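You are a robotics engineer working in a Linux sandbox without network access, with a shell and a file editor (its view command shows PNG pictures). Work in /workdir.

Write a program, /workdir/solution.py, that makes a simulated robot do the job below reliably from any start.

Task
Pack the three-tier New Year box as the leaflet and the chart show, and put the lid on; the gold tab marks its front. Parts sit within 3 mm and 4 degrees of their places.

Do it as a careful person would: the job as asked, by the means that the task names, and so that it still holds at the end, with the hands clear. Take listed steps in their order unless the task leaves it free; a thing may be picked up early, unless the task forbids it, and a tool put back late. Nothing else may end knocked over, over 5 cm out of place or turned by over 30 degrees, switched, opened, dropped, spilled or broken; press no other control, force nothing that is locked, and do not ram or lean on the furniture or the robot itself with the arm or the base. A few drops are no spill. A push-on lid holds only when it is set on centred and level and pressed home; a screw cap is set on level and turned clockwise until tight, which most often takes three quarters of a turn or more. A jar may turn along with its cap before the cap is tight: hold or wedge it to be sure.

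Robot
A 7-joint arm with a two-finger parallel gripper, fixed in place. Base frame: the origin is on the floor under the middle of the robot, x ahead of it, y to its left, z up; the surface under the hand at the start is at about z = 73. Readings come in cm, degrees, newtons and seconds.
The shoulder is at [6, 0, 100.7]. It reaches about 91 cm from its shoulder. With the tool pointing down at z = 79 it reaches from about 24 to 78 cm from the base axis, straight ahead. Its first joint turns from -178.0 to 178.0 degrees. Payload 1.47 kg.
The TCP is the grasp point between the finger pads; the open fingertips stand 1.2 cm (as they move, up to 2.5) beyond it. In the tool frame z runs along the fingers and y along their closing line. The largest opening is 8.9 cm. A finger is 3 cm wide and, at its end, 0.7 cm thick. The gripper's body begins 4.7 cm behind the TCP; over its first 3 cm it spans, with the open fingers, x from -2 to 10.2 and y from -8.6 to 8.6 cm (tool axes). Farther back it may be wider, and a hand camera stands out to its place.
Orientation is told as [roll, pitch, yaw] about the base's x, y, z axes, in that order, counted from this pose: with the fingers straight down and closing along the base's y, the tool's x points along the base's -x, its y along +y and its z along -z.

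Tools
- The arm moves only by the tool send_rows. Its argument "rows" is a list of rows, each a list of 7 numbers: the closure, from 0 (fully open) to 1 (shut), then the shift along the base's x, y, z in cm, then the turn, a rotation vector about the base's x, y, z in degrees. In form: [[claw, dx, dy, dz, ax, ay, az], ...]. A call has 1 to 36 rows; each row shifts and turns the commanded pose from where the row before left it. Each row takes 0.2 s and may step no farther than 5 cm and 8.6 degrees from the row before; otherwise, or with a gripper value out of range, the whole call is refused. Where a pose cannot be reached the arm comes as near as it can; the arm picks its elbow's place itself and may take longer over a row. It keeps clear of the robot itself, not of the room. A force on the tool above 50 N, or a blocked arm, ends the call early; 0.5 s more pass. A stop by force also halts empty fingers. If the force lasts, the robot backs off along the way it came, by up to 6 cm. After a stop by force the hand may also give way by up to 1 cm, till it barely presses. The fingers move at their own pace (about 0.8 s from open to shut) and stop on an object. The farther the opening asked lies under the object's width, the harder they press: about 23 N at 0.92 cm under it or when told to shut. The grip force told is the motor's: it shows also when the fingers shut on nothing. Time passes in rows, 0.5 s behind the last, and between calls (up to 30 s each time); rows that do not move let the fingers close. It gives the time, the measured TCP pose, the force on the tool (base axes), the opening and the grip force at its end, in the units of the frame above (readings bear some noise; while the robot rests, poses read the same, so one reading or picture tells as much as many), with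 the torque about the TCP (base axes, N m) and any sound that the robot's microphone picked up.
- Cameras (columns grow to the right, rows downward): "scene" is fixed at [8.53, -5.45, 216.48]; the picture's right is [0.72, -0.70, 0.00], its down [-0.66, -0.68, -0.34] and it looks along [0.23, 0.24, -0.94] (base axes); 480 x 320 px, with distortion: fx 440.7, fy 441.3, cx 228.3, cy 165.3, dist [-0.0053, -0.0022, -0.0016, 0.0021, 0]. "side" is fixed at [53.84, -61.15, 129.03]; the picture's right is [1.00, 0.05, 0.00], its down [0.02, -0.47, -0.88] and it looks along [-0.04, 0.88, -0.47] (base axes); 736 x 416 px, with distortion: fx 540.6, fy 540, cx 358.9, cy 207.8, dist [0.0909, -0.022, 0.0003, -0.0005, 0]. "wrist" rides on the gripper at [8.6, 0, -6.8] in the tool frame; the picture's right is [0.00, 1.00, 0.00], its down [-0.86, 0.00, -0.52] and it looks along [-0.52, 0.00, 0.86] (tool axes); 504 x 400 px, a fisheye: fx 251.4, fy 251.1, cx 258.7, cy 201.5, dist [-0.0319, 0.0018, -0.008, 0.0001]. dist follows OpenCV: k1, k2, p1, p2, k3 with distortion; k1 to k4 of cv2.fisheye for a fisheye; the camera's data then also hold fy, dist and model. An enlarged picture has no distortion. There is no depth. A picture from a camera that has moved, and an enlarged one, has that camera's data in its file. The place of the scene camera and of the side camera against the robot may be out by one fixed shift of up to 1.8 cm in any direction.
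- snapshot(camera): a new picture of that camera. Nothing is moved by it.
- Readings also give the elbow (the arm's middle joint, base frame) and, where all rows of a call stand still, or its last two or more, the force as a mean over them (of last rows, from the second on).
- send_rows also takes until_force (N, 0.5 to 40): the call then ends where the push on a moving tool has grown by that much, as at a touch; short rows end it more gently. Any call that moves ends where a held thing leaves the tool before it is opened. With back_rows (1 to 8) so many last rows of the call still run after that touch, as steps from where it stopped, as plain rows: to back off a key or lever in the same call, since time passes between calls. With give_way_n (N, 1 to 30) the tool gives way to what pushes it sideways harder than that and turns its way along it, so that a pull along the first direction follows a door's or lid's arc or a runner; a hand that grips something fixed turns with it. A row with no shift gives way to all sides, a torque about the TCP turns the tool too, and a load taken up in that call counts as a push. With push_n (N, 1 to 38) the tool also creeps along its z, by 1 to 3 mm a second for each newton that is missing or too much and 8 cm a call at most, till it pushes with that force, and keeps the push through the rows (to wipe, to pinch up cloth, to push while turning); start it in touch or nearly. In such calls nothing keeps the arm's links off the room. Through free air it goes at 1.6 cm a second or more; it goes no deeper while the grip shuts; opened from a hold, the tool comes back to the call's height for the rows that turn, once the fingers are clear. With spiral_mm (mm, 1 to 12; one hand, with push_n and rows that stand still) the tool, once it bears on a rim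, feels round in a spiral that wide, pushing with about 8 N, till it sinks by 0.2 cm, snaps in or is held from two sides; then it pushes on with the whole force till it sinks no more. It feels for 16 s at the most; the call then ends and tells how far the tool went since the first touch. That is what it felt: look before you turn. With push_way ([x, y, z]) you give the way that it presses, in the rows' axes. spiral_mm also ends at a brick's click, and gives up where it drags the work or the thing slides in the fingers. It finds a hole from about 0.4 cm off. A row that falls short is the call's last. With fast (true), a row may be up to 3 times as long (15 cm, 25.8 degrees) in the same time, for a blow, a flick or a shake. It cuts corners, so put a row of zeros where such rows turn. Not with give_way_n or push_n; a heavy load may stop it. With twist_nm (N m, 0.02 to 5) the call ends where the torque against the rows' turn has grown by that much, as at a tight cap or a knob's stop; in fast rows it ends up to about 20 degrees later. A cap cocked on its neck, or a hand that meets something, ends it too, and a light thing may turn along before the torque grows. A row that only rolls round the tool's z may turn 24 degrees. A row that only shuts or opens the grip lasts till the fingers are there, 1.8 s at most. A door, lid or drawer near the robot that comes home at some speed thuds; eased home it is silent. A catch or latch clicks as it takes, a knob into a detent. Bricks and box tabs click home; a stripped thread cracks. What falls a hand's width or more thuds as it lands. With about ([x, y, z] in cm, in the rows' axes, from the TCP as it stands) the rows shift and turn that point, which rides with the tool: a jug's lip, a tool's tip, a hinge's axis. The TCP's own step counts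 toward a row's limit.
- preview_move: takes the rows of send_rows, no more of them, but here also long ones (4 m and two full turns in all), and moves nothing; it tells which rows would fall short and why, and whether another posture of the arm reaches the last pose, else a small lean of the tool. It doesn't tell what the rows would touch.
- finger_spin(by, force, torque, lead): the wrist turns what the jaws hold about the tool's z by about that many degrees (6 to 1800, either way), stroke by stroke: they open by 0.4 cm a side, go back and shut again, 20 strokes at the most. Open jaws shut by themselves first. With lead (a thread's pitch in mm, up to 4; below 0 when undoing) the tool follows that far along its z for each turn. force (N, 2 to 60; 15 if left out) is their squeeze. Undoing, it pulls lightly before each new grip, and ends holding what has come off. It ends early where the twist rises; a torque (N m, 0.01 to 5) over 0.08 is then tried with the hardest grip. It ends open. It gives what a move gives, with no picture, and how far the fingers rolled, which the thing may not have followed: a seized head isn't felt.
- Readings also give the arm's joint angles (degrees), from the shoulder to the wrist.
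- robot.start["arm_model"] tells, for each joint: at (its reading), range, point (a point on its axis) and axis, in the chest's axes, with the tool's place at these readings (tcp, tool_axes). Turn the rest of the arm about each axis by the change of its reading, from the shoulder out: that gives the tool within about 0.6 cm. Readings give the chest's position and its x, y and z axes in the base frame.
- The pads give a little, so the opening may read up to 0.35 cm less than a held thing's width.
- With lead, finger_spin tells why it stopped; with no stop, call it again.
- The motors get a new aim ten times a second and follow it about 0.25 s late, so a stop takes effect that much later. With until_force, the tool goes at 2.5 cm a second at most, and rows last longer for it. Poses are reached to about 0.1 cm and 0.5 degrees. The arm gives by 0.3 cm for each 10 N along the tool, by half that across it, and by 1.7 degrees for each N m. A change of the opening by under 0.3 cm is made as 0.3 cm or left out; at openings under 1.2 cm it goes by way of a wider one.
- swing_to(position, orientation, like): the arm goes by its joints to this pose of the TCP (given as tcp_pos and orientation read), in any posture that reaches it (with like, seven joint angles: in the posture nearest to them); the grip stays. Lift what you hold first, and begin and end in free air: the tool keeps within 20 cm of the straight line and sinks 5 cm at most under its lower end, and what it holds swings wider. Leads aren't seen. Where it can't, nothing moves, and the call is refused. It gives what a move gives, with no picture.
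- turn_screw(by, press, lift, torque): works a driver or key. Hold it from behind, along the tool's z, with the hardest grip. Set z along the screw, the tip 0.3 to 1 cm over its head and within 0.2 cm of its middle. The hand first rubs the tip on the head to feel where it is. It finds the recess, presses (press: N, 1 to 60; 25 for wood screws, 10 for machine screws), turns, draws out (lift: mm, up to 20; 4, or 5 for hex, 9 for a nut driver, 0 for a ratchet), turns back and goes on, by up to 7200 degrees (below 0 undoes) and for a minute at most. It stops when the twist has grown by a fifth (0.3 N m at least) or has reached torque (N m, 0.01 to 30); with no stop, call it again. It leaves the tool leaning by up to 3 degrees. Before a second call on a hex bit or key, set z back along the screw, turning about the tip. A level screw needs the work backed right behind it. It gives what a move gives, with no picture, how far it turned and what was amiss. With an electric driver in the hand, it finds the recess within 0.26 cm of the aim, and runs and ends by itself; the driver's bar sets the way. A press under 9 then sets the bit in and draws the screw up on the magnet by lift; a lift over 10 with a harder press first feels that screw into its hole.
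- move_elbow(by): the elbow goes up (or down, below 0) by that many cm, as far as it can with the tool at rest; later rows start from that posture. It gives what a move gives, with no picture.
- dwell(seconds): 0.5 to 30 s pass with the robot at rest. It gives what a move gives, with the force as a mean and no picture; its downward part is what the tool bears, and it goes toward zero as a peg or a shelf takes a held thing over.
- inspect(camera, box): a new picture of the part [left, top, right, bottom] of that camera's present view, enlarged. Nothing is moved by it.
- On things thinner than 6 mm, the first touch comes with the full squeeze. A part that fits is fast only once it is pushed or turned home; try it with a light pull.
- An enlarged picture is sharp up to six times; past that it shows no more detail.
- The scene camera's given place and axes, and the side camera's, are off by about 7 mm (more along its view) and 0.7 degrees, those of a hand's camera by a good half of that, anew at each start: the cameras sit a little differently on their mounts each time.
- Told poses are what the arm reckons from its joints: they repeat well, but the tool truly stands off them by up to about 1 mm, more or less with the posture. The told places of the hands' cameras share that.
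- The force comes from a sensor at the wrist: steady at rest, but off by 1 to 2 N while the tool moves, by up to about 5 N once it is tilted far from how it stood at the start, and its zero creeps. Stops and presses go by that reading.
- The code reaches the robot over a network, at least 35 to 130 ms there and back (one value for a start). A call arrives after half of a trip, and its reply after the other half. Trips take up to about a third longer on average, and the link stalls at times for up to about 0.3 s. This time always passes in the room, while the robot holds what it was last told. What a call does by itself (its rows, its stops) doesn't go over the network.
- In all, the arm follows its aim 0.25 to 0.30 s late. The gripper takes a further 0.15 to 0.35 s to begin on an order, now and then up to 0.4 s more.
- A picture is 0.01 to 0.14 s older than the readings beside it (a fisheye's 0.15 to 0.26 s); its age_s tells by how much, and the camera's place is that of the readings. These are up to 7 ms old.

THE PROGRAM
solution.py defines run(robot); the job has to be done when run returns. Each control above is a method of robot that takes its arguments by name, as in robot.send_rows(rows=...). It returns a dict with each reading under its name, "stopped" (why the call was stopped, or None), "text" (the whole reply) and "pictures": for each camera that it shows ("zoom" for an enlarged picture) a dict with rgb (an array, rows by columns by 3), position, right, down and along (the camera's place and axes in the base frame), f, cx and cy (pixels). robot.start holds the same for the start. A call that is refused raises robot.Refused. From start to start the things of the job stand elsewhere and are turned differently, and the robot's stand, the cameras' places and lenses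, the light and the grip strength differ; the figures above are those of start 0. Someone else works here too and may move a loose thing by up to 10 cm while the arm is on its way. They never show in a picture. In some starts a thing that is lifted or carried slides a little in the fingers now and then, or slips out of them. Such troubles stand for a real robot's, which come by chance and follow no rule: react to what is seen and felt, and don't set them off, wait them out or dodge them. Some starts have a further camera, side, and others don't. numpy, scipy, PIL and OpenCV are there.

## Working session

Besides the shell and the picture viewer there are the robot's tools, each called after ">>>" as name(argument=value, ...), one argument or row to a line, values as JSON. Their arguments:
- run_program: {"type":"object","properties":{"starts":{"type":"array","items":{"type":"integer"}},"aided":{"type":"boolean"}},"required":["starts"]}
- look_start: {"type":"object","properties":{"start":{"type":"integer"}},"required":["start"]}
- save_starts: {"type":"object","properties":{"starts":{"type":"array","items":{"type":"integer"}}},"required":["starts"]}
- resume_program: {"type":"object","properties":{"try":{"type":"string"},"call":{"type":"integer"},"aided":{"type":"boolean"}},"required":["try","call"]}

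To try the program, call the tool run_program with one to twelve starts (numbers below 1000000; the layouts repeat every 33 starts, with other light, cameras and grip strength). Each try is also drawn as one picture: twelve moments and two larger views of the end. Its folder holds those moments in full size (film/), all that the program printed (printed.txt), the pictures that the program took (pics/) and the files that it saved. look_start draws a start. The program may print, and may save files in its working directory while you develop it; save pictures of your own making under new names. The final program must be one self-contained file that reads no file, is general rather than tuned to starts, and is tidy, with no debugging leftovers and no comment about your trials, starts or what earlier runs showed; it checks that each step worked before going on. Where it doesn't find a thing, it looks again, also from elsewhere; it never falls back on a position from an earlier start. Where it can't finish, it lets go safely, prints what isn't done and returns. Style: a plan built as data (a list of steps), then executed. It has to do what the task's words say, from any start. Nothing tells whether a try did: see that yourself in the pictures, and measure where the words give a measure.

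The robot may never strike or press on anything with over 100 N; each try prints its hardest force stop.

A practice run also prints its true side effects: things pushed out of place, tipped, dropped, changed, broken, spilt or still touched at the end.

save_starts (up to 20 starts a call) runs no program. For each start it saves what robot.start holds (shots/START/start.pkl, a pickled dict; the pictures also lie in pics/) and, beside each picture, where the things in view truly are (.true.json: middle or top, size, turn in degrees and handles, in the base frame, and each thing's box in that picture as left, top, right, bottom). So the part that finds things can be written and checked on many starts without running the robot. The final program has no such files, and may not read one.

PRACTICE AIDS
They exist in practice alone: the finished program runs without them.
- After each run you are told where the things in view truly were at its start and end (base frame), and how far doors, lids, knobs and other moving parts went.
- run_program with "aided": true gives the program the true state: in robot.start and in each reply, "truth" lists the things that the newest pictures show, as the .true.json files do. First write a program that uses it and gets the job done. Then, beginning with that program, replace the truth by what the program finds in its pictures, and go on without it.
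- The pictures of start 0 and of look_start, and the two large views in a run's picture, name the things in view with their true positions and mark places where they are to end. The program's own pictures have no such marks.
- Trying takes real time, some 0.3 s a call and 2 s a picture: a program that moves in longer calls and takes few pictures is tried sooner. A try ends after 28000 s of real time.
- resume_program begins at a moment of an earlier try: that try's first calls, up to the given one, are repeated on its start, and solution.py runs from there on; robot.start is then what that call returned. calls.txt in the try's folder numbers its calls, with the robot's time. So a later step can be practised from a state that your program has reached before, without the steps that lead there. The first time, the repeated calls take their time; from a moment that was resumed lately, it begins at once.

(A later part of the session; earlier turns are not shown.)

```bash
cd /workdir && cat src/60_hand.py src/70_finder.py
```

```text
# ---------------------------------------------------------------- moving about

CUP_TOP = TABLE + 4.7


def hump(heights, slope=3.5):
    """Heights along a way, no lower than the given ones or their neighbours, that rise once and fall once."""
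    heights = ndimage.maximum_filter1d(heights, 3)
    heights = np.minimum(np.maximum.accumulate(heights), np.maximum.accumulate(heights[::-1])[::-1])
    steps = np.arange(len(heights))
    return (heights - slope * np.abs(steps - steps[:, None])).max(1)


class Hand:
    """Takes the hand, and what it holds, about the scene."""

    def __init__(self, robot, scene):
        self.robot, self.scene = robot, scene
        self.arm = Arm(robot)
        self.camera = Camera(robot, self.arm)
        self.held = self.in_hand = self.grip = None

    @property
    def pose(self):
        return self.arm.pose

    def body(self, hand):
        """The corners of the hand and of what it holds, at a hand pose."""
        points = hand_corners(hand, self.arm.gap)
        return np.r_[points, self.held.hull(pose=hand @ self.in_hand)] if self.held else points

    def follow(self, poses, **options):
        """Goes through the poses and keeps track of the held part. Tells whether it got through unstopped."""
        through = self.arm.follow(poses, **options)
        if self.held:
            part, before = self.held, self.held.position
            part.pose = self.pose @ self.in_hand
            if abs(self.arm.gap - self.grip.width) > 0.25:
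                back = before - part.position
                self.held, part.pose = None, shifted(part.pose, back * 4 / max(4, np.linalg.norm(back)))
                raise Dropped(f"the {part.name} slipped out of the fingers")
        return through

    def go(self, poses):
        if not self.follow(poses):
            raise Stuck(f"the arm {self.arm.stopped}")
        if np.linalg.norm(self.pose[:3, 3] - poses[-1][:3, 3]) > 0.6:
            raise Stuck("the arm fell short of its goal")

    def slide(self, goal, pace=1.5):
        self.go(self.arm.line(goal, pace))

    def rise(self, by, pace=1.0, way=UP):
        self.follow(self.arm.line(within_reach(shifted(self.pose, way * by)), pace))

    def height_over(self, goal, way=UP):
        return (self.pose[:3, 3] - goal[:3, 3]) @ way

    def lower(self, goal, pace, force, way=UP):
        """Comes straight down on a goal until it is there or feels something. Tells how high over it it stopped."""
        start = shifted(goal, way * max(0.0, self.height_over(goal, way)))
        self.follow([start] + self.arm.line(goal, pace, start), until_force=force)
        return self.height_over(goal, way)

    def feel(self, goal, pace, force=2.5):
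        """Goes gently to a goal. Tells whether it felt nothing on the way."""
        return self.follow(self.arm.line(goal, pace), until_force=force)

    def settle(self, goal, leeway, friction=0.0):
        """Lowers the held part to a goal, tapping round it if it stops short. Tells whether it got there."""
        for tap in range(7):
            aim = shifted(goal, toward(137.5 * tap) * 0.045 * math.sqrt(tap) - UP * 0.5)
            height = self.lower(aim, self.held.pace, 3.0) - 0.5
            if height > leeway and friction:
                height = self.lower(aim, self.held.pace, friction) - 0.5
            if height < leeway:
                return True
            self.rise(0.5, 0.5)
        return False

    def safe_heights(self, poses):
        """The height at which the hand passes over everything, for each of some poses. A load is carried low."""
        points = skin(hand_blocks(self.arm.gap), 2.0)
        if self.held:
            points = np.r_[points, carry(self.in_hand, skin(self.held.blocks, 2.0))]
        floor = CUP_TOP if self.held else self.scene.height() + 1.3
        depths = self.scene.depth(np.array([carry(pose, points) for pose in poses]), self.held, floor)
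        return np.array([pose[2, 3] for pose in poses]) + depths.max(1) + 1.2

    def lift_clear(self):
        self.follow(self.arm.line(within_reach(raised(self.pose, self.safe_heights([self.pose])[0])), 2.0))

    def travel(self, goal):
        """Up, across and down to a hand pose."""
        if apart(goal[:3, 3], self.pose[:3, 3]) < 1.0 and angle_between(goal, self.pose) < 3:
            return self.slide(goal)
        if not self.held and abs(self.arm.joints[2]) > 45:
            self.square_up()
        path = [self.pose] + self.arm.arc(goal, 3.0 if self.held else 4.0)
        if self.held:
            path = [shifted(pose, UP * (min(self.pose[2, 3], goal[2, 3]) - pose[2, 3])) for pose in path]
        heights = hump(self.safe_heights(path))
        heights[[0, -1]] = np.maximum(heights[[0, -1]], (self.pose[2, 3], goal[2, 3]))
        path = [self.off_papers(within_reach(raised(pose, height))) for pose, height in zip(path, heights)]
        self.go(self.arm.line(path[0], 2.0) + path[1:] + self.arm.line(goal, 2.0, path[-1]))

    def off_papers(self, hand):
        depth = self.scene.in_papers(self.body(hand))
        return shifted(hand, -self.scene.papers[0][0] * (1, 1, 0) * depth) if depth else hand

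    def square_up(self):
        self.lift_clear()
        try:
            self.arm.square_up()
        except self.robot.Refused:
            pass

    def look(self, pose, points=None):
        """A picture from a hand pose, enlarged round the points if there are any."""
        try:
            self.travel(pose)
        except Stuck:
            if self.held:
                raise
            self.square_up()
            self.travel(pose)
        return self.camera.wide() if points is None else self.camera.close(points)

    def take(self, part, grip):
        """Picks a part up, after a last look from straight over the grip."""
        self.arm.set_opening(grip.opening)
        lookout = self.scene.lookout(part, part.pose @ grip.hand, grip.opening)
        pose, support = part.refine(self.look(lookout, part.hull(1.2)))
        if support < part.sure:
            raise NotThere(f"the {part.name} is not where it was")
        part.pose = part.stood = pose
        goal = pose @ grip.hand
        way = way_out(goal)
        start = shifted(goal, way * self.height_over(goal, way))
        if apart(start[:3, 3], self.pose[:3, 3]) > 0.5:
            self.slide(within_reach(start))
        if self.lower(shifted(goal, way * 0.4 * grip.gropes), 0.35, 4.0, way) > 0.5:
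            self.scene.blocked.append(goal)
            raise Trouble(f"the fingers met something beside the {part.name}")
        if grip.gropes:
            self.lower(shifted(goal, -way * 0.9), 0.08, 3.0, way)
            self.rise(0.2, 0.1)
        self.arm.move_fingers(grip.width - 0.7)
        if abs(self.arm.gap - grip.width) > 0.25:
            raise NotThere(f"the fingers did not get hold of the {part.name}")
        self.held, self.grip, self.in_hand = part, grip, np.linalg.inv(self.pose) @ pose
        self.in_hand[1, 3] -= (self.in_hand @ grip.hand)[1, 3]
        self.rise(4.5, 0.75, way)

    def drag(self, part, touch, goal):
        """Slides a part to a goal under the shut fingertips."""
        self.arm.set_opening(0.0)
        self.travel(within_reach(shifted(touch, UP * 4)))
        if self.lower(shifted(touch, UP), 0.3, 3.0) > 0.3 or self.lower(shifted(touch, -1.2 * UP), 0.07, 2.0) < 0.1:
            self.scene.blocked.append(touch)
            raise NotThere(f"the fingertips did not come down on the {part.name}")
        self.follow(self.arm.line(goal @ np.linalg.inv(part.pose) @ self.pose, 0.3), push_n=3.0)
        part.pose = part.stood = goal
        self.rise(4.0)

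    def holding(self, pose):
        """The hand pose that puts the held part at a pose."""
        return pose @ np.linalg.inv(self.in_hand)

    def see_held(self, view):
        """Measures how the held part sits in the fingers."""
        part = self.held
        pose, support = fit(part, [view], part.pose, part.play)
        if support > 0.45:
            part.pose, self.in_hand = pose, np.linalg.inv(view.hand) @ pose

    def give_up(self):
        """Lowers what the hand holds until it rests on something, and lets go."""
        with contextlib.suppress(Trouble):
            if self.held:
                self.lower(shifted(self.pose, UP * (TABLE - self.held.hull()[:, 2].min())), 0.3, 3.0)
        self.let_go(self.arm.gap + 1.0, self.scene.height() + 1.0)

    def let_go(self, opening, height):
        """Opens and draws the fingertips up to a height."""
        self.held = None
        self.arm.move_fingers(opening)
        self.rise(max(1.0, height - self.body(self.pose)[:, 2].min()))
# ---------------------------------------------------------------- finding the parts


class Finder:
    """Looks for the parts and enters them in the scene."""

    def __init__(self, hand):
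        self.hand, self.scene = hand, hand.scene
        self.views, self.surveys = [], 0
        self.random = np.random.default_rng(0)

    def survey(self):
        """Pictures of the whole table, from other places each time."""
        shift = (0, 9, -7)[self.surveys % 3]
        places = [(angle, 63) for angle in np.linspace(-45, 90, 7)] + [(angle, 41) for angle in np.linspace(90, -45, 6)]
        self.views = [self.hand.look(overlook(angle + shift, radius)) for angle, radius in places]
        self.surveys += 1
        return self.views

    def candidates(self, kind, views, count):
        """The likeliest poses of a kind of part, away from the parts that are known."""
        eyes = np.array([view.eye for view in views])
        middle = (eyes.min(0) + eyes.max(0)) / 2
        sheet = Sheet(frame((*middle[:2], kind.level)), np.ptp(eyes, axis=0).max() / 2 + 36, 0.25)
        allowed = np.any([sheet.distance_from(eye) < 32 for eye in eyes], axis=0) & (sheet.distance_from(SHOULDER) > 18)
        breadth = np.abs(kind("").hull(pose=frame())[:, :2]).min()
        for part in self.scene.others(None):
            allowed &= part.distance_to(sheet.points) > 0.7 * breadth
        layers = kind.layers(sheet.laid_out(views), sheet.cell)
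        return [pose for _, pose in sheet.best_places(layers, kind.stencil, kind.yaws, allowed, count, 1.7 * breadth)]

    def checked(self, kind, guesses):
        """Those of the guesses that a close look bears out, each as a part with the picture of it."""
        for guess in guesses:
            part = kind("", guess)
            view = self.hand.look(over(part.position), part.hull(1.5))
            part.pose, support = part.measure([view])
            if support >= kind.sure and all(other.distance_to(part.position) > 1 for other in self.scene.others(None)):
                yield part, view

    def find_box(self):
        """Finds the footed tier and its front, and calibrates the camera on it."""
        for _ in range(4):
            views, tiers = self.survey(), []
            for guess in self.candidates(Tier, views, 3):
                nearest = sorted(views, key=lambda view: apart(view.eye, guess[:3, 3]))[:3]
                tiers.append(fit(Tier(""), nearest, shifted(guess, UP * 0.4), (1, 1, 1.5, 0, 0, 5), (1.0, 0.6, 0.3, 0.2)))
            pose, _ = max(tiers, key=lambda tier: (tier[1] > 0.4, tier[0][2, 3]))
            box = BottomTier("bottom tier", frame((*pose[:2, 3], BottomTier.level), yaw=yaw_of(pose)))
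            views = [self.hand.look(pose, box.hull(1.5)) for pose in self.poses_round(box)]
            if calibrate(self.hand.camera, box, views) > 0.75 and box.face_front(views) > 0.3:
                self.scene.parts[box.name] = box
                self.scene.packed.append(box)
                return
            self.hand.camera.error = np.zeros(6)
        raise Missing("the bottom tier with its gold tab was not found")

    @staticmethod
    def poses_round(box):
        """For each side of the box, a hand pose over its middle and one that shows that side's foot."""
        angle, poses = azimuth(box.position), []
        for roll in sorted(wrap(angle - yaw_of(box.pose) - side) for side in (0, 90, 180, 270)):
            heading = angle - np.clip(roll, -135, 135)
            outside = box.position + toward(angle - roll) * 13.5 - toward(heading) * 8.65
            poses += [hand_at(box.position + UP * 7, heading), hand_at(outside + UP * 15, heading)]
        return [within_reach(pose) for pose in poses]

    def find(self, parts, near=None):
        """Finds some parts, first round a place if one is given, then all over the table."""
        for part in parts:
            part.pose, part.strayed = None, False
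        for attempt in range(4):
            views = self.survey() if attempt else self.views if near is None else [self.hand.look(over(near))]
            for kind in (Tier, Lid, Rack, Tray, Cup):
                missing = [part for part in parts if type(part) is kind and part.pose is None]
                if missing and kind is Cup:
                    self.find_cups(missing, views)
                elif missing:
                    for part, (found, _) in zip(missing, self.checked(kind, self.candidates(kind, views, len(missing) + 2))):
                        part.pose = found.pose
            for part in parts:
                if part.pose is None and part.falls:
                    self.search(part, self.likely_places(part, views, near, attempt))
            if all(part.pose is not None for part in parts):
                return
        raise Missing("not found: " + ", ".join(part.name for part in parts if part.pose is None))

    def fell_back(self, part):
        """Looks whether a divider stands in its groove or its place in the box again, where only its top shows well."""
        if not isinstance(part, Divider) or not part.upright(part.stood):
            return False
        part.pose = part.stood
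        part.pose, support = part.measure(self.views_round(part.position, part.half + 3))
        return support > Divider.sure

    def likely_places(self, part, views, near, attempt):
        """Where, and how far round, to search for a part that was not found standing upright."""
        if near is not None:
            yield near, 12
        if part.perches:
            yield from ((pose[:3, 3], 3) for pose in self.candidates(type(part), views, 3 + attempt))
        if near is not None:
            yield from ((near + toward(angle + 20 * attempt) * (12 + 3 * attempt), 10) for angle in range(0, 360, 60))

    def search(self, part, places):
        """Searches round some places for a part in any attitude, until a match leaves no doubt, and takes the best."""
        best = part.telling
        for place, reach in places:
            score, pose = self.locate(part, place, reach)
            if score > best:
                best, part.pose, part.strayed = score, pose, True
            if best > 1.3 * part.telling:
                break

    def confirm(self, part):
        """Measures a part that has just been set down or dragged. One that stands on end shows too little from above."""
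        if np.ptp(part.hull()[:, 2]) < 7:
            self.find([part], part.middle)

    def locate(self, part, place, reach):
        """The score and pose of a part's best match round a place; if it is any good, from a closer look."""
        size = np.linalg.norm(np.ptp(part.hull(pose=frame()), axis=0)) / 2
        seeds = [] if part.stood is None else jiggled(np.array([part.stood] * 2000), 0.3, 3, self.random)
        wood = wood_tones(min(self.views, key=lambda view: apart(view.eye, place)))
        for _ in range(2):
            masked = views = self.views_round(place, min(reach, 7) + size)
            for other in self.scene.others(part):
                if other.falls == part.falls and other.rough_grips and other not in self.scene.covered():
                    masked = [view.without(other.hull(0.1 - 0.4 * other.perches)) for view in masked]
            poses = np.array([*self.scattered(part, place, reach), *seeds])
            bodies = [(other.pose, other.blocks) for other in self.scene.others(part) if other.distance_to(place) < 25]
            pose, score = likeliest(part.shape(), masked, poses, wood, bodies, self.scene.ground, self.random)
            if score < 0.75 * part.telling or not self.scene.bears(part, pose):
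                return 0.0, pose
            place, reach, seeds = part.hull(pose=pose).mean(0), 1.5, jiggled(np.array([pose] * 2000), 0.2, 2, self.random)
        return score, part.sharpened(pose, views)

    def scattered(self, part, place, reach):
        """Poses at random in which a part may have come to lie round a place, on the table or on other parts."""
        random, count = self.random, round(17000 * reach)
        poses = np.array([part.lying(fall) for fall in part.falls])[random.integers(len(part.falls), size=count)]
        leans = random.normal(0, 18, (count, 3)) * (random.random((count, 1)) < 0.6)
        poses[:, :3] = turn(leans) @ turn(UP * random.uniform(0, 360, (count, 1))) @ poses[:, :3]
        spots = place + random.normal(0, reach / 2, (count, 3))
        spots[:, 2] = TABLE
        ground = TABLE + self.scene.depth(spots, part, TABLE + 1, 5.0) * random.uniform(-0.3, 1, count).clip(0)
        spots[:, 2] = ground - (poses[:, 2, :3] @ part.hull(pose=frame()).T).min(1) - poses[:, 2, 3]
        poses[:, :3, 3] += spots
        return poses

    def views_round(self, place, reach):
        """Pictures of a place and of what is within reach of it, from three sides."""
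        angle, radius = azimuth(place), apart(place, SHOULDER)
        points = [place + point for point in ring(reach, 0, 45)] + [(*place[:2], TABLE)]
        swing = math.degrees(12 / radius)
        self.hand.arm.set_opening(WIDEST)
        return [self.hand.look(overlook(angle + side * swing, radius + out), points) for side, out in ((-1, -2), (0, -15), (1, -2))]

    def find_cups(self, missing, views):
        """Looks at likely places until the missing cups are among those seen. Others seen there have been moved."""
        loose = [part for part in self.scene.loose() if isinstance(part, Cup)]
        poses, costs, pairs = [], [], []
        for cup, view in self.checked(Cup, self.candidates(Cup, views, len(missing) + 8)):
            if any(apart(cup.position, pose[:3, 3]) < 3 for pose in poses):
                continue
            unlike = cup.unlikeness(view)
            poses.append(cup.pose)
            costs.append([min(unlike[part.name], 1.0) for part in loose])
            pairs = [(loose[column], poses[row], costs[row][column]) for row, column in zip(*linear_sum_assignment(costs))]
            if all(any(part is found and cost < 0.55 for found, _, cost in pairs) for part in missing):
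                break
        for part, pose, cost in pairs:
            if cost < (0.75 if part in missing else 0.4):
                part.pose = pose

    def spare_places(self, part, rest):
        """Level, empty places for a part in some turn, each with how busy it looks.

        They are well within reach and among the other parts, so that they are on the table."""
        *half, height = part.hull(pose=part.lying(rest)).max(0)
        if height > 30 * min(half):
            return [(0.0, pose) for pose in self.scene.leaning_places(part, rest)]
        sheet = Sheet(frame((*SHOULDER[:2], TABLE + 0.5)), 72, 0.25)
        oblong, radius = max(half) > 3.5, sheet.distance_from(SHOULDER)
        allowed = (self.scene.table_under(sheet.points) > max(half) + 1) & (radius > 34) & (radius < 62)
        room = np.min([other.distance_to(sheet.points) for other in self.scene.others(part)], axis=0)
        busy = slopes(sheet.laid_out(self.views), sheet.cell, 0.3)[0] + 0.2 * (room < 1.5) + 50 * (room == 0)

        def footprint(x, y):
            beyond = np.hypot(np.maximum(abs(x) - half[0], 0), np.maximum(abs(y) - half[1], 0)) if oblong else np.hypot(x, y) - 2.5
            return [-mean_over(beyond < 1.5)]

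        places = sheet.best_places([busy], footprint, range(0, 180, 15) if oblong else (0,), allowed, 20, 4.0)
        return [(-score, turned(shifted(pose, -0.5 * UP), yaw) @ part.lying(rest))
                for score, pose in places if score > -0.5 for yaw in range(0, 360, 180 if oblong else 30)]
```

```bash
cd /workdir && cat src/80_packer.py src/90_plan.py
```

```text
# ---------------------------------------------------------------- packing

MOVES = 12  # how many moves a part may need to get to its place


class Packer:
    """Carries out the steps of the plan."""

    def __init__(self, robot):
        self.scene = Scene()
        self.hand = Hand(robot, self.scene)
        self.finder = Finder(self.hand)

    def find_parts(self):
        self.hand.square_up()
        self.finder.find_box()
        rack = Rack("rack")
        parts = [Tier("middle tier"), Tier("top tier"), Lid("lid"), rack, Tray("prawn tray")] + [Cup(food) for food in Cup.foods]
        self.scene.parts.update({part.name: part for part in parts})
        self.finder.find(parts)
        self.scene.parts.update({part.name: part for part in rack.dividers()})
        self.scene.spread = np.concatenate([part.hull() for part in self.scene.parts.values()])
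        self.scene.place_papers(yaw_of(rack.pose) + 90)

    def clear_round_box(self):
        """Brings out what would be out of the hand's reach beside the grown box."""
        for part in self.scene.loose():
            if part.perches and not self.scene.handy(part, part.pose):
                self.keep_trying(part, self.bring_out)

    def pack(self, name, x=0.0, y=0.0, yaw=0.0):
        part = self.scene.parts[name]
        part.places = [frame((x, y, part.seat), yaw=yaw + extra) for extra in range(0, 360, max(part.period, 90))]
        try:
            self.keep_trying(part, self.put_in)
        except HemmedIn:
            twins = [other for other in self.scene.loose() if type(other) is type(part) and isinstance(part, Divider) and not other.strayed]
            if not twins:
                raise
            self.scene.swap(part, twins[-1])
            return self.pack(name, x, y, yaw)
        self.scene.packed.append(part)

    def check_tier(self):
        """Checks that the food in the top tier still sits at its places, and puts right what doesn't."""
        packed = self.scene.packed
        for part in [part for part in packed if part.perches and part not in self.scene.covered()]:
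            packed.remove(part)
            self.keep_trying(part, self.put_in)
            packed.append(part)

    def keep_trying(self, part, action):
        """Does something with a part; after a trouble it frees the hand, finds the part if it is lost, and starts anew."""
        troubles, lost_at = [], None
        while len(troubles) < 12 and all(troubles.count(trouble) < 4 for trouble in troubles):
            try:
                if troubles:
                    self.free_hand()
                if lost_at is not None:
                    self.find_again(part, lost_at)
                    lost_at = None
                return action(part)
            except (Missing, HemmedIn):
                raise
            except Trouble as trouble:
                print(f"{part.name}: {trouble}")
                troubles.append(str(trouble))
                if isinstance(trouble, NotThere):
                    lost_at = part.middle
        raise Trouble(troubles[-1])

    def find_again(self, part, place):
        if not self.finder.fell_back(part):
            self.finder.find([part], place)
        if apart(part.middle, place) < 1.0:
            part.sure = 0.75 * type(part).sure

    def free_hand(self):
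        """Puts down what the hand holds, where it came from if it stood well there, and draws the hand up."""
        hand, part = self.hand, self.hand.held
        if not part:
            hand.let_go(hand.arm.gap + 0.6, self.scene.height() + 1.0)
        elif part.strayed or isinstance(part, Divider):
            self.set_down(self.next_stand(part, [(0, hand.grip, part.pose)])[2])
        else:
            self.set_down(part.stood)

    def examine(self, part):
        """Measures a small part's height and lean from two sides."""
        obstacles = self.scene.obstacles(part)
        ways = self.scene.ways_to_grip(part, part.grips, obstacles) or self.scene.ways_to_grip(part, part.rough_grips, obstacles)
        if not ways:
            raise NotThere(f"there is no room to grip the {part.name}")
        _, grip, stance = ways[0]
        heading = heading_and_lean(stance @ grip.hand)[0]
        sides = [within_reach(hand_at(part.position + UP * up, heading + yaw), 0.9) for up in (12, 17, 22) for yaw in (90, -90)]
        side = min(sides, key=lambda hand: self.scene.cost(hand, grip.opening, obstacles) + 0.3 * hand[2, 3])
        self.hand.arm.set_opening(grip.opening)
        views = [self.hand.look(hand, part.hull(1.5)) for hand in (side, within_reach(shifted(stance @ grip.hand, UP * 7)))]
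        pose, support = part.measure(views)
        if support < 0.8 * part.sure:
            raise NotThere(f"the {part.name} is not where it was")
        part.pose = levelled(pose, part.aslant)

    def set_down(self, pose):
        """Stands the held part at a place on the table or on the board."""
        hand, part = self.hand, self.hand.held
        goal = hand.holding(pose)
        hand.travel(within_reach(shifted(goal, UP * 5.5)))
        if not hand.settle(goal, 2.2):
            hand.lower(goal, 0.2, 3.0)
        hand.let_go(hand.grip.width + 1.2, part.hull()[:, 2].max() + 1.0)
        part.pose = part.stood = levelled(part.pose, part.rights)
        part.strayed |= isinstance(part, Divider)

    def leads_on(self, part, pose, better_rests, obstacles):
        """Whether a part set down at a pose is handy there, or can be taken on to a better rest."""
        pose = levelled(pose, part.rights)
        if part.upright(pose):
            return self.scene.handy(part, pose)
        grips = [grip for grip in part.rough_grips if any(can_rest(part, rest, grip) for rest in better_rests)]
        return bool(self.scene.ways_to_grip(part, grips, obstacles, pose))

    def next_stand(self, part, ways):
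        """The one of some ways to grip a part, and the spare place, that bring it nearest to being handy."""
        scene, obstacles = self.scene, self.scene.obstacles(part)
        ways = sorted({id(way[1]): way for way in reversed(ways)}.values(), key=lambda way: way[0])
        for rank, rests in enumerate(part.rests):
            options = []
            for rest in rests:
                usable = [way for way in ways if can_rest(part, rest, way[1])][:6]
                for busy, place in self.finder.spare_places(part, rest) if usable else ():
                    options.append(min(((cost + 30 * busy + scene.cost(place @ grip.hand, grip.opening, obstacles), grip, stance, place)
                                        for cost, grip, stance in usable), key=lambda option: option[0]))
            for cost, grip, stance, place in sorted(options, key=lambda option: option[0])[:60]:
                if cost < math.inf and self.leads_on(part, place, sum(part.rests[:rank], []), obstacles):
                    return grip, stance, place
        raise Trouble(f"there is no spare place for the {part.name}")

    def drag(self, part, way):
        if not way:
            raise HemmedIn(f"there is no room to grip the {part.name}")
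        self.hand.drag(part, *way)

    def is_ready(self, part, box_height=None):
        """Whether a part can be gripped for packing as it stands."""
        if part.perches and not part.strayed:
            self.examine(part)
        ways = part.upright(part.pose) and self.scene.ways_to_grip(part, part.grips, self.scene.obstacles(part, box_height))
        return bool(ways) or not part.rough_grips

    def improve(self, part):
        """Takes a part that is far off, hemmed in, aslant or fallen over one move toward standing upright at a spare place."""
        scene, cell = self.scene, self.scene.cell_of(part)
        ways = scene.ways_to_grip(part, part.rough_grips, scene.obstacles(part)) or cell is not None and scene.ways_out_of(cell, part)
        if ways:
            grip, part.pose, place = self.next_stand(part, ways)
            self.hand.take(part, grip)
            self.set_down(place)
        else:
            self.drag(part, scene.way_to_drag(part) if cell is None else scene.way_to_nudge(part, scene.centred(part, cell)))
        if part.strayed or not ways:
            self.finder.confirm(part)

    def bring_out(self, part):
        for _ in range(MOVES):
            if self.is_ready(part, FULL_HEIGHT):
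                return
            self.improve(part)
        raise Trouble(f"the {part.name} does not stand up")

    def put_in(self, part):
        """Brings a part to its place in the top tier, from wherever it lies, and checks that it sits there."""
        for _ in range(MOVES):
            place = self.scene.place_taken(part)
            if place is not None:
                if self.sits_right(part, place):
                    return
                if not part.perches:
                    raise NotThere(f"the {part.name} does not sit right")
                self.drag(part, self.scene.way_to_nudge(part, part.turned_like(self.scene.top_tier.pose @ place)))
            elif self.is_ready(part):
                self.carry_in(part)
            else:
                self.improve(part)
        raise Trouble(f"the {part.name} does not come to its place")

    def carry_in(self, part):
        scene, tier = self.scene, self.scene.top_tier
        options = []
        for cost, grip, stance in scene.ways_to_grip(part, part.grips, scene.obstacles(part))[:12]:
            hands = [(tier.pose @ place @ part.slant @ grip.hand, place) for place in part.places]
            options += [(cost + scene.cost(hand, part.parting, NOTHING), grip, stance, place) for hand, place in hands]
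        cost, grip, stance, place = min(options, key=lambda option: option[0], default=(math.inf,) * 4)
        if cost == math.inf:
            raise NotThere(f"there is no way to grip the {part.name}")
        part.pose = stance
        self.hand.take(part, grip)
        self.insert(part, place)
        part.pose = part.stood = tier.pose @ place
        part.strayed = False

    def goal(self, place):
        """The hand pose in which the held part is at its place."""
        return self.hand.holding(self.scene.top_tier.pose @ place @ self.hand.held.slant)

    def hovering(self, place):
        goal = self.goal(place)
        return shifted(goal, UP * (self.scene.top_tier.position[2] + 1.2 - self.hand.body(goal)[:, 2].min()))

    def see_box(self, view):
        """Measures the top tier anew. Tells whether it is about where it was."""
        tier = self.scene.top_tier
        level = BottomTier.level + Tier.seat * (sum(isinstance(part, Tier) for part in self.scene.packed) - 1)
        guess = frame((*tier.position[:2], level), yaw=yaw_of(tier.pose))
        pose, support = best_of(fit(tier, [view], guess, (0.4, 0.4, 0, 0, 0, 2), (reach, reach / 2, 0.15, 0.08)) for reach in (0.25, 0.6))
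        if support > 0.5:
            self.scene.move_box(pose)
        return support > 0.5

    def aim(self, part, place):
        """Hovers over the box and measures it and the held part in one picture. Tells whether the box was there."""
        view = self.hand.look(backed(self.hovering(place), part.aside))
        if part.play:
            self.hand.see_held(view)
        return self.see_box(view.without(part.hull(0.15)))

    def seek_box(self):
        """Finds the box again after it has been shifted, looking past what the hand holds."""
        tier, hand, views = self.scene.top_tier, self.hand, []
        for roll in (-70, 70, 0):
            heading = azimuth(tier.position) - roll
            view = hand.look(within_reach(hand_at(tier.position + UP * 16, heading)))
            views.append(view.without(hand.held.hull(0.3)) if hand.held else view)
        guess = tier.matched(views, tier.pose, 12, range(-42, 43, 3))[1]
        pose, support = fit(tier, views, guess, (0.6, 0.6, 0, 0, 0, 4))
        if support < 0.5:
            raise Trouble("the box is not where it was")
        self.scene.move_box(pose)

    def lead_in(self, divider, place):
        """A divider fits so closely that one end goes in first and feels for the wall. Tells whether it got past the rim."""
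        hand = self.hand

        def tipped(x, up=4.15, pitch=7):
            return self.goal(place @ divider.tipped(x, up, pitch))

        hand.slide(tipped(-0.35, 6.1), 1.0)
        if not hand.feel(tipped(-0.35), 0.2) or hand.feel(tipped(0.45), 0.04):
            return False
        hand.in_hand = hand.in_hand @ frame((self.ahead(hand.pose, tipped(0.0), place), 0, 0))
        return hand.feel(tipped(0.04, pitch=0), 0.15, 6.0)

    def ahead(self, hand, other, place):
        """How far one hand pose lies behind another, along the x axis of a place."""
        return (other[:3, 3] - hand[:3, 3]) @ (self.scene.top_tier.pose @ place)[:3, 0]

    def insert(self, part, place):
        hand = self.hand
        for attempt in range(4):
            if not self.aim(part, place):
                self.seek_box()
                continue
            led_in = self.lead_in(part, place) if isinstance(part, Divider) else hand.follow(hand.arm.line(self.hovering(place), 1.0))
            if led_in and hand.settle(self.goal(place), part.leeway, part.friction):
                break
            hand.slide(raised(hand.pose, self.hovering(place)[2, 3]), 0.5)
        else:
            raise Trouble(f"the {part.name} does not go in")
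        if part.press:
            hand.lower(shifted(hand.pose, -UP * 0.8), 0.1, part.press)
        hand.let_go(part.parting, max(self.scene.top_tier.position[2], part.hull()[:, 2].max()) + 1.0)

    def sits_right(self, part, place):
        """Checks by eye, from up to three sides, whether a part sits at its place. Raises NotThere if it isn't seen."""
        hand, tier, sightings = self.hand, self.scene.top_tier, []
        height, expected = max(tier.position[2], part.position[2]) + 9, part.pose
        for heading in azimuth(part.position) + np.array([0, -60, 60]):
            view = hand.look(within_reach(hand_at((*(expected[:3, 3] - 3 * toward(heading))[:2], height), heading)))
            part.pose = expected
            if not part.aside:
                self.see_box(view)
                view = hand.camera.close(part.hull(1.2))
            pose, support = part.refine(view)
            off = np.linalg.inv(tier.pose @ place) @ pose
            sightings.append((support, pose))
            if support > 0.8 * part.sure and part.fits(off):
                part.pose = turned(pose, -yaw_of(place)) if isinstance(part, Tier) else pose
                return True
        support, part.pose = max(sightings, key=lambda sighting: sighting[0])
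        if support < 0.8 * part.sure:
            raise NotThere(f"the {part.name} is not at its place")
        return False
# ---------------------------------------------------------------- the plan

# Places are in the box as seen from the gold tab: x to the right, y to the back.
LEFT, RIGHT, FRONT, BACK = -CELL, CELL, -CELL, CELL
DIAGONAL = 45

PLAN = [
    ("find the parts", Packer.find_parts, ()),
    ("bottom tier: divider from left to right", Packer.pack, ("first lower divider", 0, 0, 0)),
    ("bottom tier: divider from front to back", Packer.pack, ("first crossing divider", 0, 0, 90)),
    ("bottom tier: taro", Packer.pack, ("taro", LEFT, BACK, DIAGONAL)),
    ("bottom tier: carrot", Packer.pack, ("carrot", RIGHT, BACK, DIAGONAL)),
    ("bottom tier: lotus root", Packer.pack, ("lotus root", LEFT, FRONT, DIAGONAL)),
    ("bottom tier: kelp roll", Packer.pack, ("kelp roll", RIGHT, FRONT, DIAGONAL)),
    ("bottom tier: check", Packer.check_tier, ()),
    ("make room round the box", Packer.clear_round_box, ()),
    ("middle tier on", Packer.pack, ("middle tier",)),
    ("middle tier: divider from left to right", Packer.pack, ("second lower divider", 0, 0, 0)),
    ("middle tier: divider from front to back", Packer.pack, ("second crossing divider", 0, 0, 90)),
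    ("middle tier: black beans", Packer.pack, ("black bean", LEFT, BACK, DIAGONAL)),
    ("middle tier: chestnuts", Packer.pack, ("chestnut", RIGHT, BACK, DIAGONAL)),
    ("middle tier: green beans", Packer.pack, ("green bean", LEFT, FRONT, DIAGONAL)),
    ("middle tier: salmon roe", Packer.pack, ("salmon roe", RIGHT, FRONT, DIAGONAL)),
    ("middle tier: check", Packer.check_tier, ()),
    ("top tier on", Packer.pack, ("top tier",)),
    ("top tier: divider from left to right", Packer.pack, ("third lower divider", 0, 0, 0)),
    ("top tier: short divider in the front half", Packer.pack, ("short divider", 0, -3.2, -90)),
    ("top tier: prawns", Packer.pack, ("prawn tray", 0, BACK, 0)),
    ("top tier: fish cake", Packer.pack, ("fish cake", LEFT, FRONT, DIAGONAL)),
    ("top tier: egg roll", Packer.pack, ("egg roll", RIGHT, FRONT, DIAGONAL)),
    ("top tier: check", Packer.check_tier, ()),
    ("lid on", Packer.pack, ("lid",)),
]


def run(robot):
    packer = Packer(robot)
    for index, (title, action, details) in enumerate(PLAN):
        try:
            action(packer, *details)
        except Trouble as trouble:
            print(f"Stopped: {trouble}. Not done: " + "; ".join(title for title, _, _ in PLAN[index:]))
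            break
        print("done:", title)
    try:
        packer.free_hand()
    except Trouble:
        packer.hand.give_up()
```

```bash
cd /workdir && cat dev/debug.py dev/cfg.py dev/inject.py dev/state.py dev/harness.py dev/build.sh dev/rs.py dev/ov.py dev/sum.sh dev/p.sh dev/show.py; ls; ls runs 2>/dev/null | tail -30
```

```text
# ---- development prints
np.set_printoptions(precision=2, suppress=True, linewidth=200)
_fit0 = fit
_DBG = []
def _call(): return len(_REC.log) - 1 if _REC else -1
def _wrap(cls, name):
    f = cls.__dict__[name]
    def g(self, *a, **k):
        old = self.pose.copy(); pose, sup = r = f(self, *a, **k); d = np.linalg.inv(old) @ pose
        print(f"   [{_call()}] {name} {type(self).__name__} {self.name}: at {pose[:3,3]} yaw {yaw_of(pose):.1f} tilt {tilt_of(pose):.1f} d {d[:3,3]} sup {sup:.2f}")
        _REC.log[-1][2].setdefault("dbg", []).append((name, type(self).__name__, self.name, old, pose, sup))
        return r
    setattr(cls, name, g)
for _c in (Part, Rack, Cup, Tray):
    for _n in ("measure", "refine", "retrace"):
        if _n in _c.__dict__: _wrap(_c, _n)
def fit(part, views, guess, freedom, *a):
    pose, sup = _fit0(part, views, guess, freedom, *a)
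    import sys as _s; who = _s._getframe(1).f_code.co_name
    if who in ("see_held", "see_box"):
        d = np.linalg.inv(guess) @ pose
        print(f"   [{_call()}] {who} {part.name}: at {pose[:3,3]} yaw {yaw_of(pose):.2f} d {d[:3,3]} {turn_of(d[:3,:3])} sup {sup:.2f}")
        _REC.log[-1][2].setdefault("dbg", []).append((who, type(part).__name__, part.name, guess, pose, sup))
    return pose, sup
_cal0 = calibrate
def calibrate(camera, part, views):
    s = _cal0(camera, part, views); print(f"   [{_call()}] calibrate {s:.2f} {camera.error} {part.position} {yaw_of(part.pose):.1f}")
    _REC.log[-1][2]["camera_error"] = camera.error.copy(); return s
_lower0 = Hand.lower
def _lower(self, goal, pace, force, *a):
    r = _lower0(self, goal, pace, force, *a); d = np.linalg.inv(goal) @ self.pose
    print(f"   [{_call()}] lower f{force}: {r:.2f} over; side {d[:2,3]} {turn_of(d[:3,:3])} F {_REC.log[-1][2]['contact_force']} roll {polar(goal)[3]:.0f} {'STOP' if self.arm.stopped else ''}")
    return r
Hand.lower = _lower
_unl0 = Cup.unlikeness
def _unl(self, view):
    u = _unl0(self, view); print("      ", [(k, round(v, 2)) for k, v in sorted(u.items(), key=lambda e: e[1])[:2]]); return u
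Cup.unlikeness = _unl
_feel0 = Hand.feel
def _feel(self, goal, pace, *a):
    r = _feel0(self, goal, pace, *a); d = np.linalg.inv(goal) @ self.pose
    if not r or pace < 0.1: print(f"   [{_call()}] feel {pace}: {'free' if r else 'STOP'} {d[:3,3]} {turn_of(d[:3,:3])} F {_REC.log[-1][2]['contact_force']}")
    return r
Hand.feel = _feel
_like0 = likeliest
def likeliest(shape, views, poses, *a):
    pose, score = _like0(shape, views, poses, *a)
    print(f"   [{_call()}] likeliest {len(poses)}: at {pose[:3,3]} up {pose[2,:3]} score {score:.2f}")
    return pose, score
_loc0 = Finder.locate
def _loc(self, part, place, reach):
    r = _loc0(self, part, place, reach)
    if r[0] > 0.75 * part.telling:
        key = "divider" if isinstance(part, Divider) else "lacquer tier" if isinstance(part, Tier) else part.name.split()[0]
        c = part.hull(pose=r[1]).mean(0); T = [e[2].get("truth") for e in _REC.log[-3:] if e[2].get("truth")]
        t = min([x for x in (T[-1] if T else []) if key in x["name"]], key=lambda x: np.linalg.norm(x["centre"] - c), default=None)
        print(f"   [{_call()}] LOCATED {part.name} middle {c} up {r[1][2,:3]} score {r[0]:.2f} truth", t and (t["centre"], t["tilt"]))
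        _REC.log[-1][2].setdefault("dbg", []).append(("locate", type(part).__name__, part.name, r[1], r[1], 1.0))
    return r
Finder.locate = _loc
_ns0 = Packer.next_stand
def _ns(self, part, ways):
    grip, stance, place = r = _ns0(self, part, ways); a, b = stance @ grip.hand, place @ grip.hand
    print(f"   [{_call()}] NEXT {part.name} of {len(ways)} ways: width {grip.width} open {grip.opening} pick {a[:3,3]} up {a[2,:3]} -> place {b[:3,3]} up {b[2,:3]} part up {place[2,:3]}")
    return r
Packer.next_stand = _ns
_wd0 = Scene.way_to_drag
def _wd(self, part):
    t = _time.process_time(); r = _wd0(self, part); print(f"   [{_call()}] DRAG {part.name}", r and (r[0][:3, 3], r[0][2, :3], r[1][:3, 3] - part.position), "%.0f s" % (_time.process_time() - t)); return r
Scene.way_to_drag = _wd
_wn0 = Scene.way_to_nudge
def _wn(self, part, goal):
    r = _wn0(self, part, goal); print(f"   [{_call()}] NUDGE {part.name}", r and (r[0][:3, 3], r[0][2, :3]), goal[:3, 3] - part.position, "turn %.0f" % angle_between(goal, part.pose)); return r
Scene.way_to_nudge = _wn
_fits0 = Part.fits
def _fits(self, off):
    r = _fits0(self, off); print(f"{self.name}: off {off[:3, 3]} turn {turn_of(off[:3, :3]).round(1)}", "" if r else "MISFIT"); return r
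Part.fits = _fits
_loc1, _LOCS = Finder.locate, [0, 0]
def _loc2(self, part, place, reach):
    r = _loc1(self, part, place, reach); _LOCS[0] = 0 if r[0] > part.telling else _LOCS[0] + 1; _LOCS[1] += 1
    if _LOCS[0] > 14 or _LOCS[1] > 60: raise Missing("DEV CAP on searches")
    return r
Finder.locate = _loc2
_fb0 = Finder.fell_back
def _fb(self, part):
    r = _fb0(self, part)
    if isinstance(part, Divider): print(f"   [{_call()}] FELL BACK {part.name}", r)
    return r
Finder.fell_back = _fb
_RATE, _FIRST, _SEED, _GO_ON = {"Divider": 0.6}, 0.35, 1, False
_SKIP = ["taro", "carrot", "lotus", "kelp", "tray", "lid", "bean", "chestnut", "roe", "fish", "egg"]
# ---- fault injection (practice only)
import random as _random
_rng, _seen, _armed = None, {}, [None]
def _kind(part): return "Divider" if isinstance(part, Divider) else type(part).__name__
_insert0, _travel0, _afollow0 = Packer.insert, Hand.travel, Arm.follow
def _insert(self, part, place):
    global _rng
    if _rng is None: _rng = _random.Random(_SEED + int(1000 * abs(self.hand.robot.start["tcp_pos"][0] + 7 * self.hand.robot.start["tcp_pos"][1])) + int(1e4 * abs(self.hand.camera.error[0])))
    if not _seen.get(part.name) and _rng.random() < _RATE.get(_kind(part), 0): _armed[0] = (part, self.hand.grip.width)
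    _seen[part.name] = 1
    return _insert0(self, part, place)
class _Opener:
    def __init__(s, robot, width): s.robot, s.width = robot, width
    def send_rows(s, rows, **k):
        cut = 0 if _rng.random() < _FIRST else _rng.randrange(1, max(2, min(len(rows), 30) - 2))
        claw = max(0.0, 1 - (s.width + 1.0) / WIDEST)
        rows = rows[:cut] + ([[claw] + r[1:] for r in rows[cut:cut + 3]] if cut else [])
        r = dict(s.robot.send_rows(rows=rows + [[claw] + [0.0] * 6] * 3)); r["stopped"] = "injected"
        print(f"   [{_call()}] INJECT at row {cut} hand {r['tcp_pos']}")
        return r
def _afollow(self, poses, rest=1, **options):
    if not _armed[0]: return _afollow0(self, poses, rest, **options)
    (part, width), _armed[0], robot = _armed[0], None, self.robot
    self.robot = _Opener(robot, width)
    try: return _afollow0(self, poses, rest, **options)
    finally: self.robot = robot
Packer.insert, Arm.follow = _insert, _afollow
PLAN = [step for step in PLAN if not step[2] or not any(word in step[2][0] for word in _SKIP)]
if _GO_ON:
    _pack0 = Packer.pack
    def _pack(self, name, *a):
        try: _pack0(self, name, *a)
        except Trouble as e:
            print("GAVE UP", name, e)
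            raise
    PLAN = [(t, _pack if a is Packer.pack else a, d) for t, a, d in PLAN]
if any("egg" in w for w in _SKIP): PLAN = [step for step in PLAN if "make room" not in step[0]]
# ---- saving and resuming (practice only); goes last
import pickle as _pk, os as _os
_STEP = [0]
def _save(packer, lost=None):
    sc, cam = packer.scene, packer.hand.camera
    f = f"views_{packer.finder.surveys}.pkl"
    if not _os.path.exists(f): _pk.dump([{**v.__dict__, "rgb": v.rgb.astype(np.uint8), "camera": None} for v in packer.finder.views], open(f, "wb"))
    parts = [(type(p).__name__, {k: v for k, v in p.__dict__.items() if k != "rough_grips"}) for p in sc.parts.values()]
    _pk.dump(dict(step=_STEP[0], parts=parts, packed=[p.name for p in sc.packed], papers=sc.papers, spread=sc.spread, error=cam.error, views=f, surveys=packer.finder.surveys, lost=lost,
                  first={**cam.first.__dict__, "rgb": cam.first.rgb[:, :, :1].astype(np.uint8) * 0, "clear": None, "camera": None}, seat=cam.seat), open(f"state_{_call()}.pkl", "wb"))
    print(f"   [{_call()}] STATE step {_STEP[0]}")
def _stepper(title, action):
    def go(packer, *a):
        _STEP[0] = title
        if packer.scene.packed: _save(packer)
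        return action(packer, *a)
    return go
PLAN = [(t, _stepper(t, a), d) for t, a, d in PLAN]
_again0 = Packer.find_again
def _again(self, part, place):
    _save(self, (part.name, place)); return _again0(self, part, place)
Packer.find_again = _again
if globals().get("_RESUME"):
    _S = _pk.load(open(f"/workdir/runs/{_RESUME[0]}/state_{_RESUME[1]}.pkl", "rb"))
    def _view(d, cam):
        v = View.__new__(View); v.__dict__.update(d, rgb=d["rgb"].astype(np.float32), camera=cam); return v
    def _cam(self, robot, arm):
        self.robot, self.arm, self.seat, self.error = robot, arm, _S["seat"], _S["error"]; self.first = _view(_S["first"], self)
    Camera.__init__ = _cam
    def _load(packer):
        sc = packer.scene
        for kind, d in _S["parts"]:
            p = globals()[kind](d["name"]); p.__dict__.update(d); sc.parts[p.name] = p
        sc.packed, sc.papers, sc.spread = [sc.parts[n] for n in _S["packed"]], _S["papers"], _S["spread"]
        packer.finder.surveys = _S["surveys"]
        packer.finder.views = [_view(d, packer.hand.camera) for d in _pk.load(open(f"/workdir/runs/{_RESUME[0]}/{_S['views']}", "rb"))]
        packer.hand.arm.set_opening(packer.hand.arm.gap); _STEP[0] = _S["step"]
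        if _S["lost"]: packer.find_again(sc.parts[_S["lost"][0]], _S["lost"][1])
    _k = [t for t, _, _ in PLAN].index(_S["step"])
    PLAN = [("load", _load, ())] + PLAN[_k:_k + _RESUME[2]]
    if "_seen" in globals() and _S["lost"]: _seen[_S["lost"][0]] = 1


# ======================= development harness =======================
import pickle as _pickle, time as _time, traceback as _tb
class _Rec:
    def __init__(s, robot):
        s._r = robot; s.Refused = robot.Refused; s.start = robot.start; s.log = []; s._add("start", {}, robot.start)
    def _add(s, name, kw, r):
        r = dict(r); r["pictures"] = {k: {a: b for a, b in v.items() if a != "rgb"} for k, v in (r.get("pictures") or {}).items()}
        s.log.append((name, kw, r))
    def __getattr__(s, name):
        f = getattr(s._r, name)
        def call(**kw):
            try: r = f(**kw)
            except s.Refused as e:
                s.log.append((name, kw, {"refused": str(e)})); print(f"   [{len(s.log)-1}] {name} REFUSED {e}"); raise
            s._add(name, kw, r)
            if r.get("stopped") and "as was asked" not in r["stopped"]: print(f"   [{len(s.log)-1}] {name} stopped: {r['stopped']} at {r.get('tcp_pos')} F {r.get('contact_force')} M {r.get('moment')}")
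            for k in r:
                if 'sound' in k or 'heard' in k: print(f"   [{len(s.log)-1}] {k}: {r[k]}")
            return r
        return call
_run = run
_REC = None
def run(robot):
    global _REC
    _REC = rec = _Rec(robot); t = _time.time()
    try: _run(rec)
    except BaseException:
        _tb.print_exc(); raise
    finally:
        _pickle.dump(rec.log, open("log.pkl", "wb")); print("real time %.0f s, cpu %.0f s, %d calls" % (_time.time() - t, _time.process_time(), len(rec.log)))
        print("\n" * 2500)
#!/bin/bash
# usage: build.sh [extra files]; always appends the harness
cd /workdir; (for f in src/*.py "$@"; do cat $f; echo; echo; done; cat dev/harness.py) > solution.py; python3 -m py_compile solution.py
"""offline: scene from a state pickle, views from the run"""
from off import *
import off, time
cv2.setNumThreads(1)
def scene_from(run, call):
    S=pickle.load(open(f'{run}/state_{call}.pkl','rb')); sc=Scene()
    for kind,d in S['parts']:
        p=getattr(off,kind)(d['name']); p.__dict__.update(d); sc.parts[p.name]=p
    sc.packed,sc.papers,sc.spread=[sc.parts[n] for n in S['packed']],S['papers'],S['spread']
    return sc,S
def get(run,state,ks):
    run=glob.glob(f'/workdir/runs/{run}*')[0]; sc,S=scene_from(run,state); V,L=views_of(run,set(ks)); V[0].camera.error=S['error']
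    h=types.SimpleNamespace(scene=sc); return sc,Finder(h),{v.call:v for v in V},L
"""overlay of located poses: ov.py RUN call... (calls with a LOCATED line)"""
import sys; from off import *
run=glob.glob(f'/workdir/runs/{sys.argv[1]}*')[0]; ks=list(map(int,sys.argv[2:]))
V,L=views_of(run,set(k-j for k in ks for j in (0,2,4,6,8,10))); V={v.call:v for v in V}
KIND={k.__name__:k for k in (Tier,BottomTier,Lid,Rack,Tray,Cup,Divider,CrossDivider,ShortDivider)}
err=[e[2]['camera_error'] for e in L if 'camera_error' in e[2]]
if not err: err=[pickle.load(open(sorted(glob.glob(run+'/state_*.pkl'))[0],'rb'))['error']]
rows=[]
for k in ks:
    d=[x for x in L[k][2]['dbg'] if x[0]=='locate'][-1]; part=KIND[d[1]](d[2]); P=d[4]; ims=[]
    for j in (8,4,2,0):
        if k-j not in V: ims.append(np.zeros((300,300,3),np.uint8)); continue
        v=V[k-j]; v.camera.error=err[-1]; im=bgr(v.rgb).copy()
        for q in v.project(carry(P,part.shape().edges(carry(np.linalg.inv(P),v.eye))[0].points)): cv2.circle(im,tuple(np.int32(q)),2,(0,255,0),-1)
        im=cv2.resize(im,(300,300),interpolation=cv2.INTER_AREA); cv2.putText(im,str(k-j),(2,12),0,0.45,(255,0,0),1); ims.append(im)
    rows.append(np.hstack(ims))
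cv2.imwrite('/workdir/view/m.png',np.vstack(rows))
#!/bin/bash
# usage: sum.sh RUN : the events of each start
for r in /workdir/runs/$1*; do echo "== $r"; grep -v '^$' $r/printed.txt | grep '^[a-zA-Z]\|MISFIT\|LOCATED\|DRAG\|NUDGE\|stopped\|FELL\|INJECT\|NEXT\|REFUSED' | grep -v '^done\|: off .*\] $\|slipped out\|left the tool' | sed 's/ width / w /; s/ of [0-9]* ways//' | cut -c1-${2:-170}; done
#!/bin/bash
# usage: p.sh RUN [tail]
grep -v '^$' /workdir/runs/$1*/printed.txt | grep -v "see_held\|see_box\|measure Cup\|^       \[\|feel 0.04" | cut -c1-${3:-200} | tail -n ${2:-60}
import sys; from data import *; from mont import montage
run=glob.glob(f'/workdir/runs/{sys.argv[1]}*')[0]; L=load(run); cols=int(sys.argv[2]); w=int(sys.argv[3])
ks=[]
for a in sys.argv[4:]:
    if '-' in a: lo,hi=map(int,a.split('-')); ks+=list(range(lo,min(hi+1,len(L))))
    else: ks.append(int(a))
ks=[k for k in ks if L[k][0] in('snapshot','inspect')]
montage([list(L[k][2]['pictures'].values())[0]['file'] for k in ks],'/workdir/view/m.png',cols,w,ks)
__pycache__
dev
pics
runs
shots
solution.py
src
src_old3
src_old4
src_old5
src_old6
start0
view
019_start54
019_start69
020_start40
021_start35
021_start37
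021_start43
021_start54
022_start37
023_start37
024_start38
025_start38
026_start38
027_start39
028_start39
029_start66
029_start67
029_start68
029_start70
029_start71
029_start72
029_start73
029_start74
029_start75
029_start76
030_start77
030_start78
030_start79
030_start80
030_start81
030_start82
```

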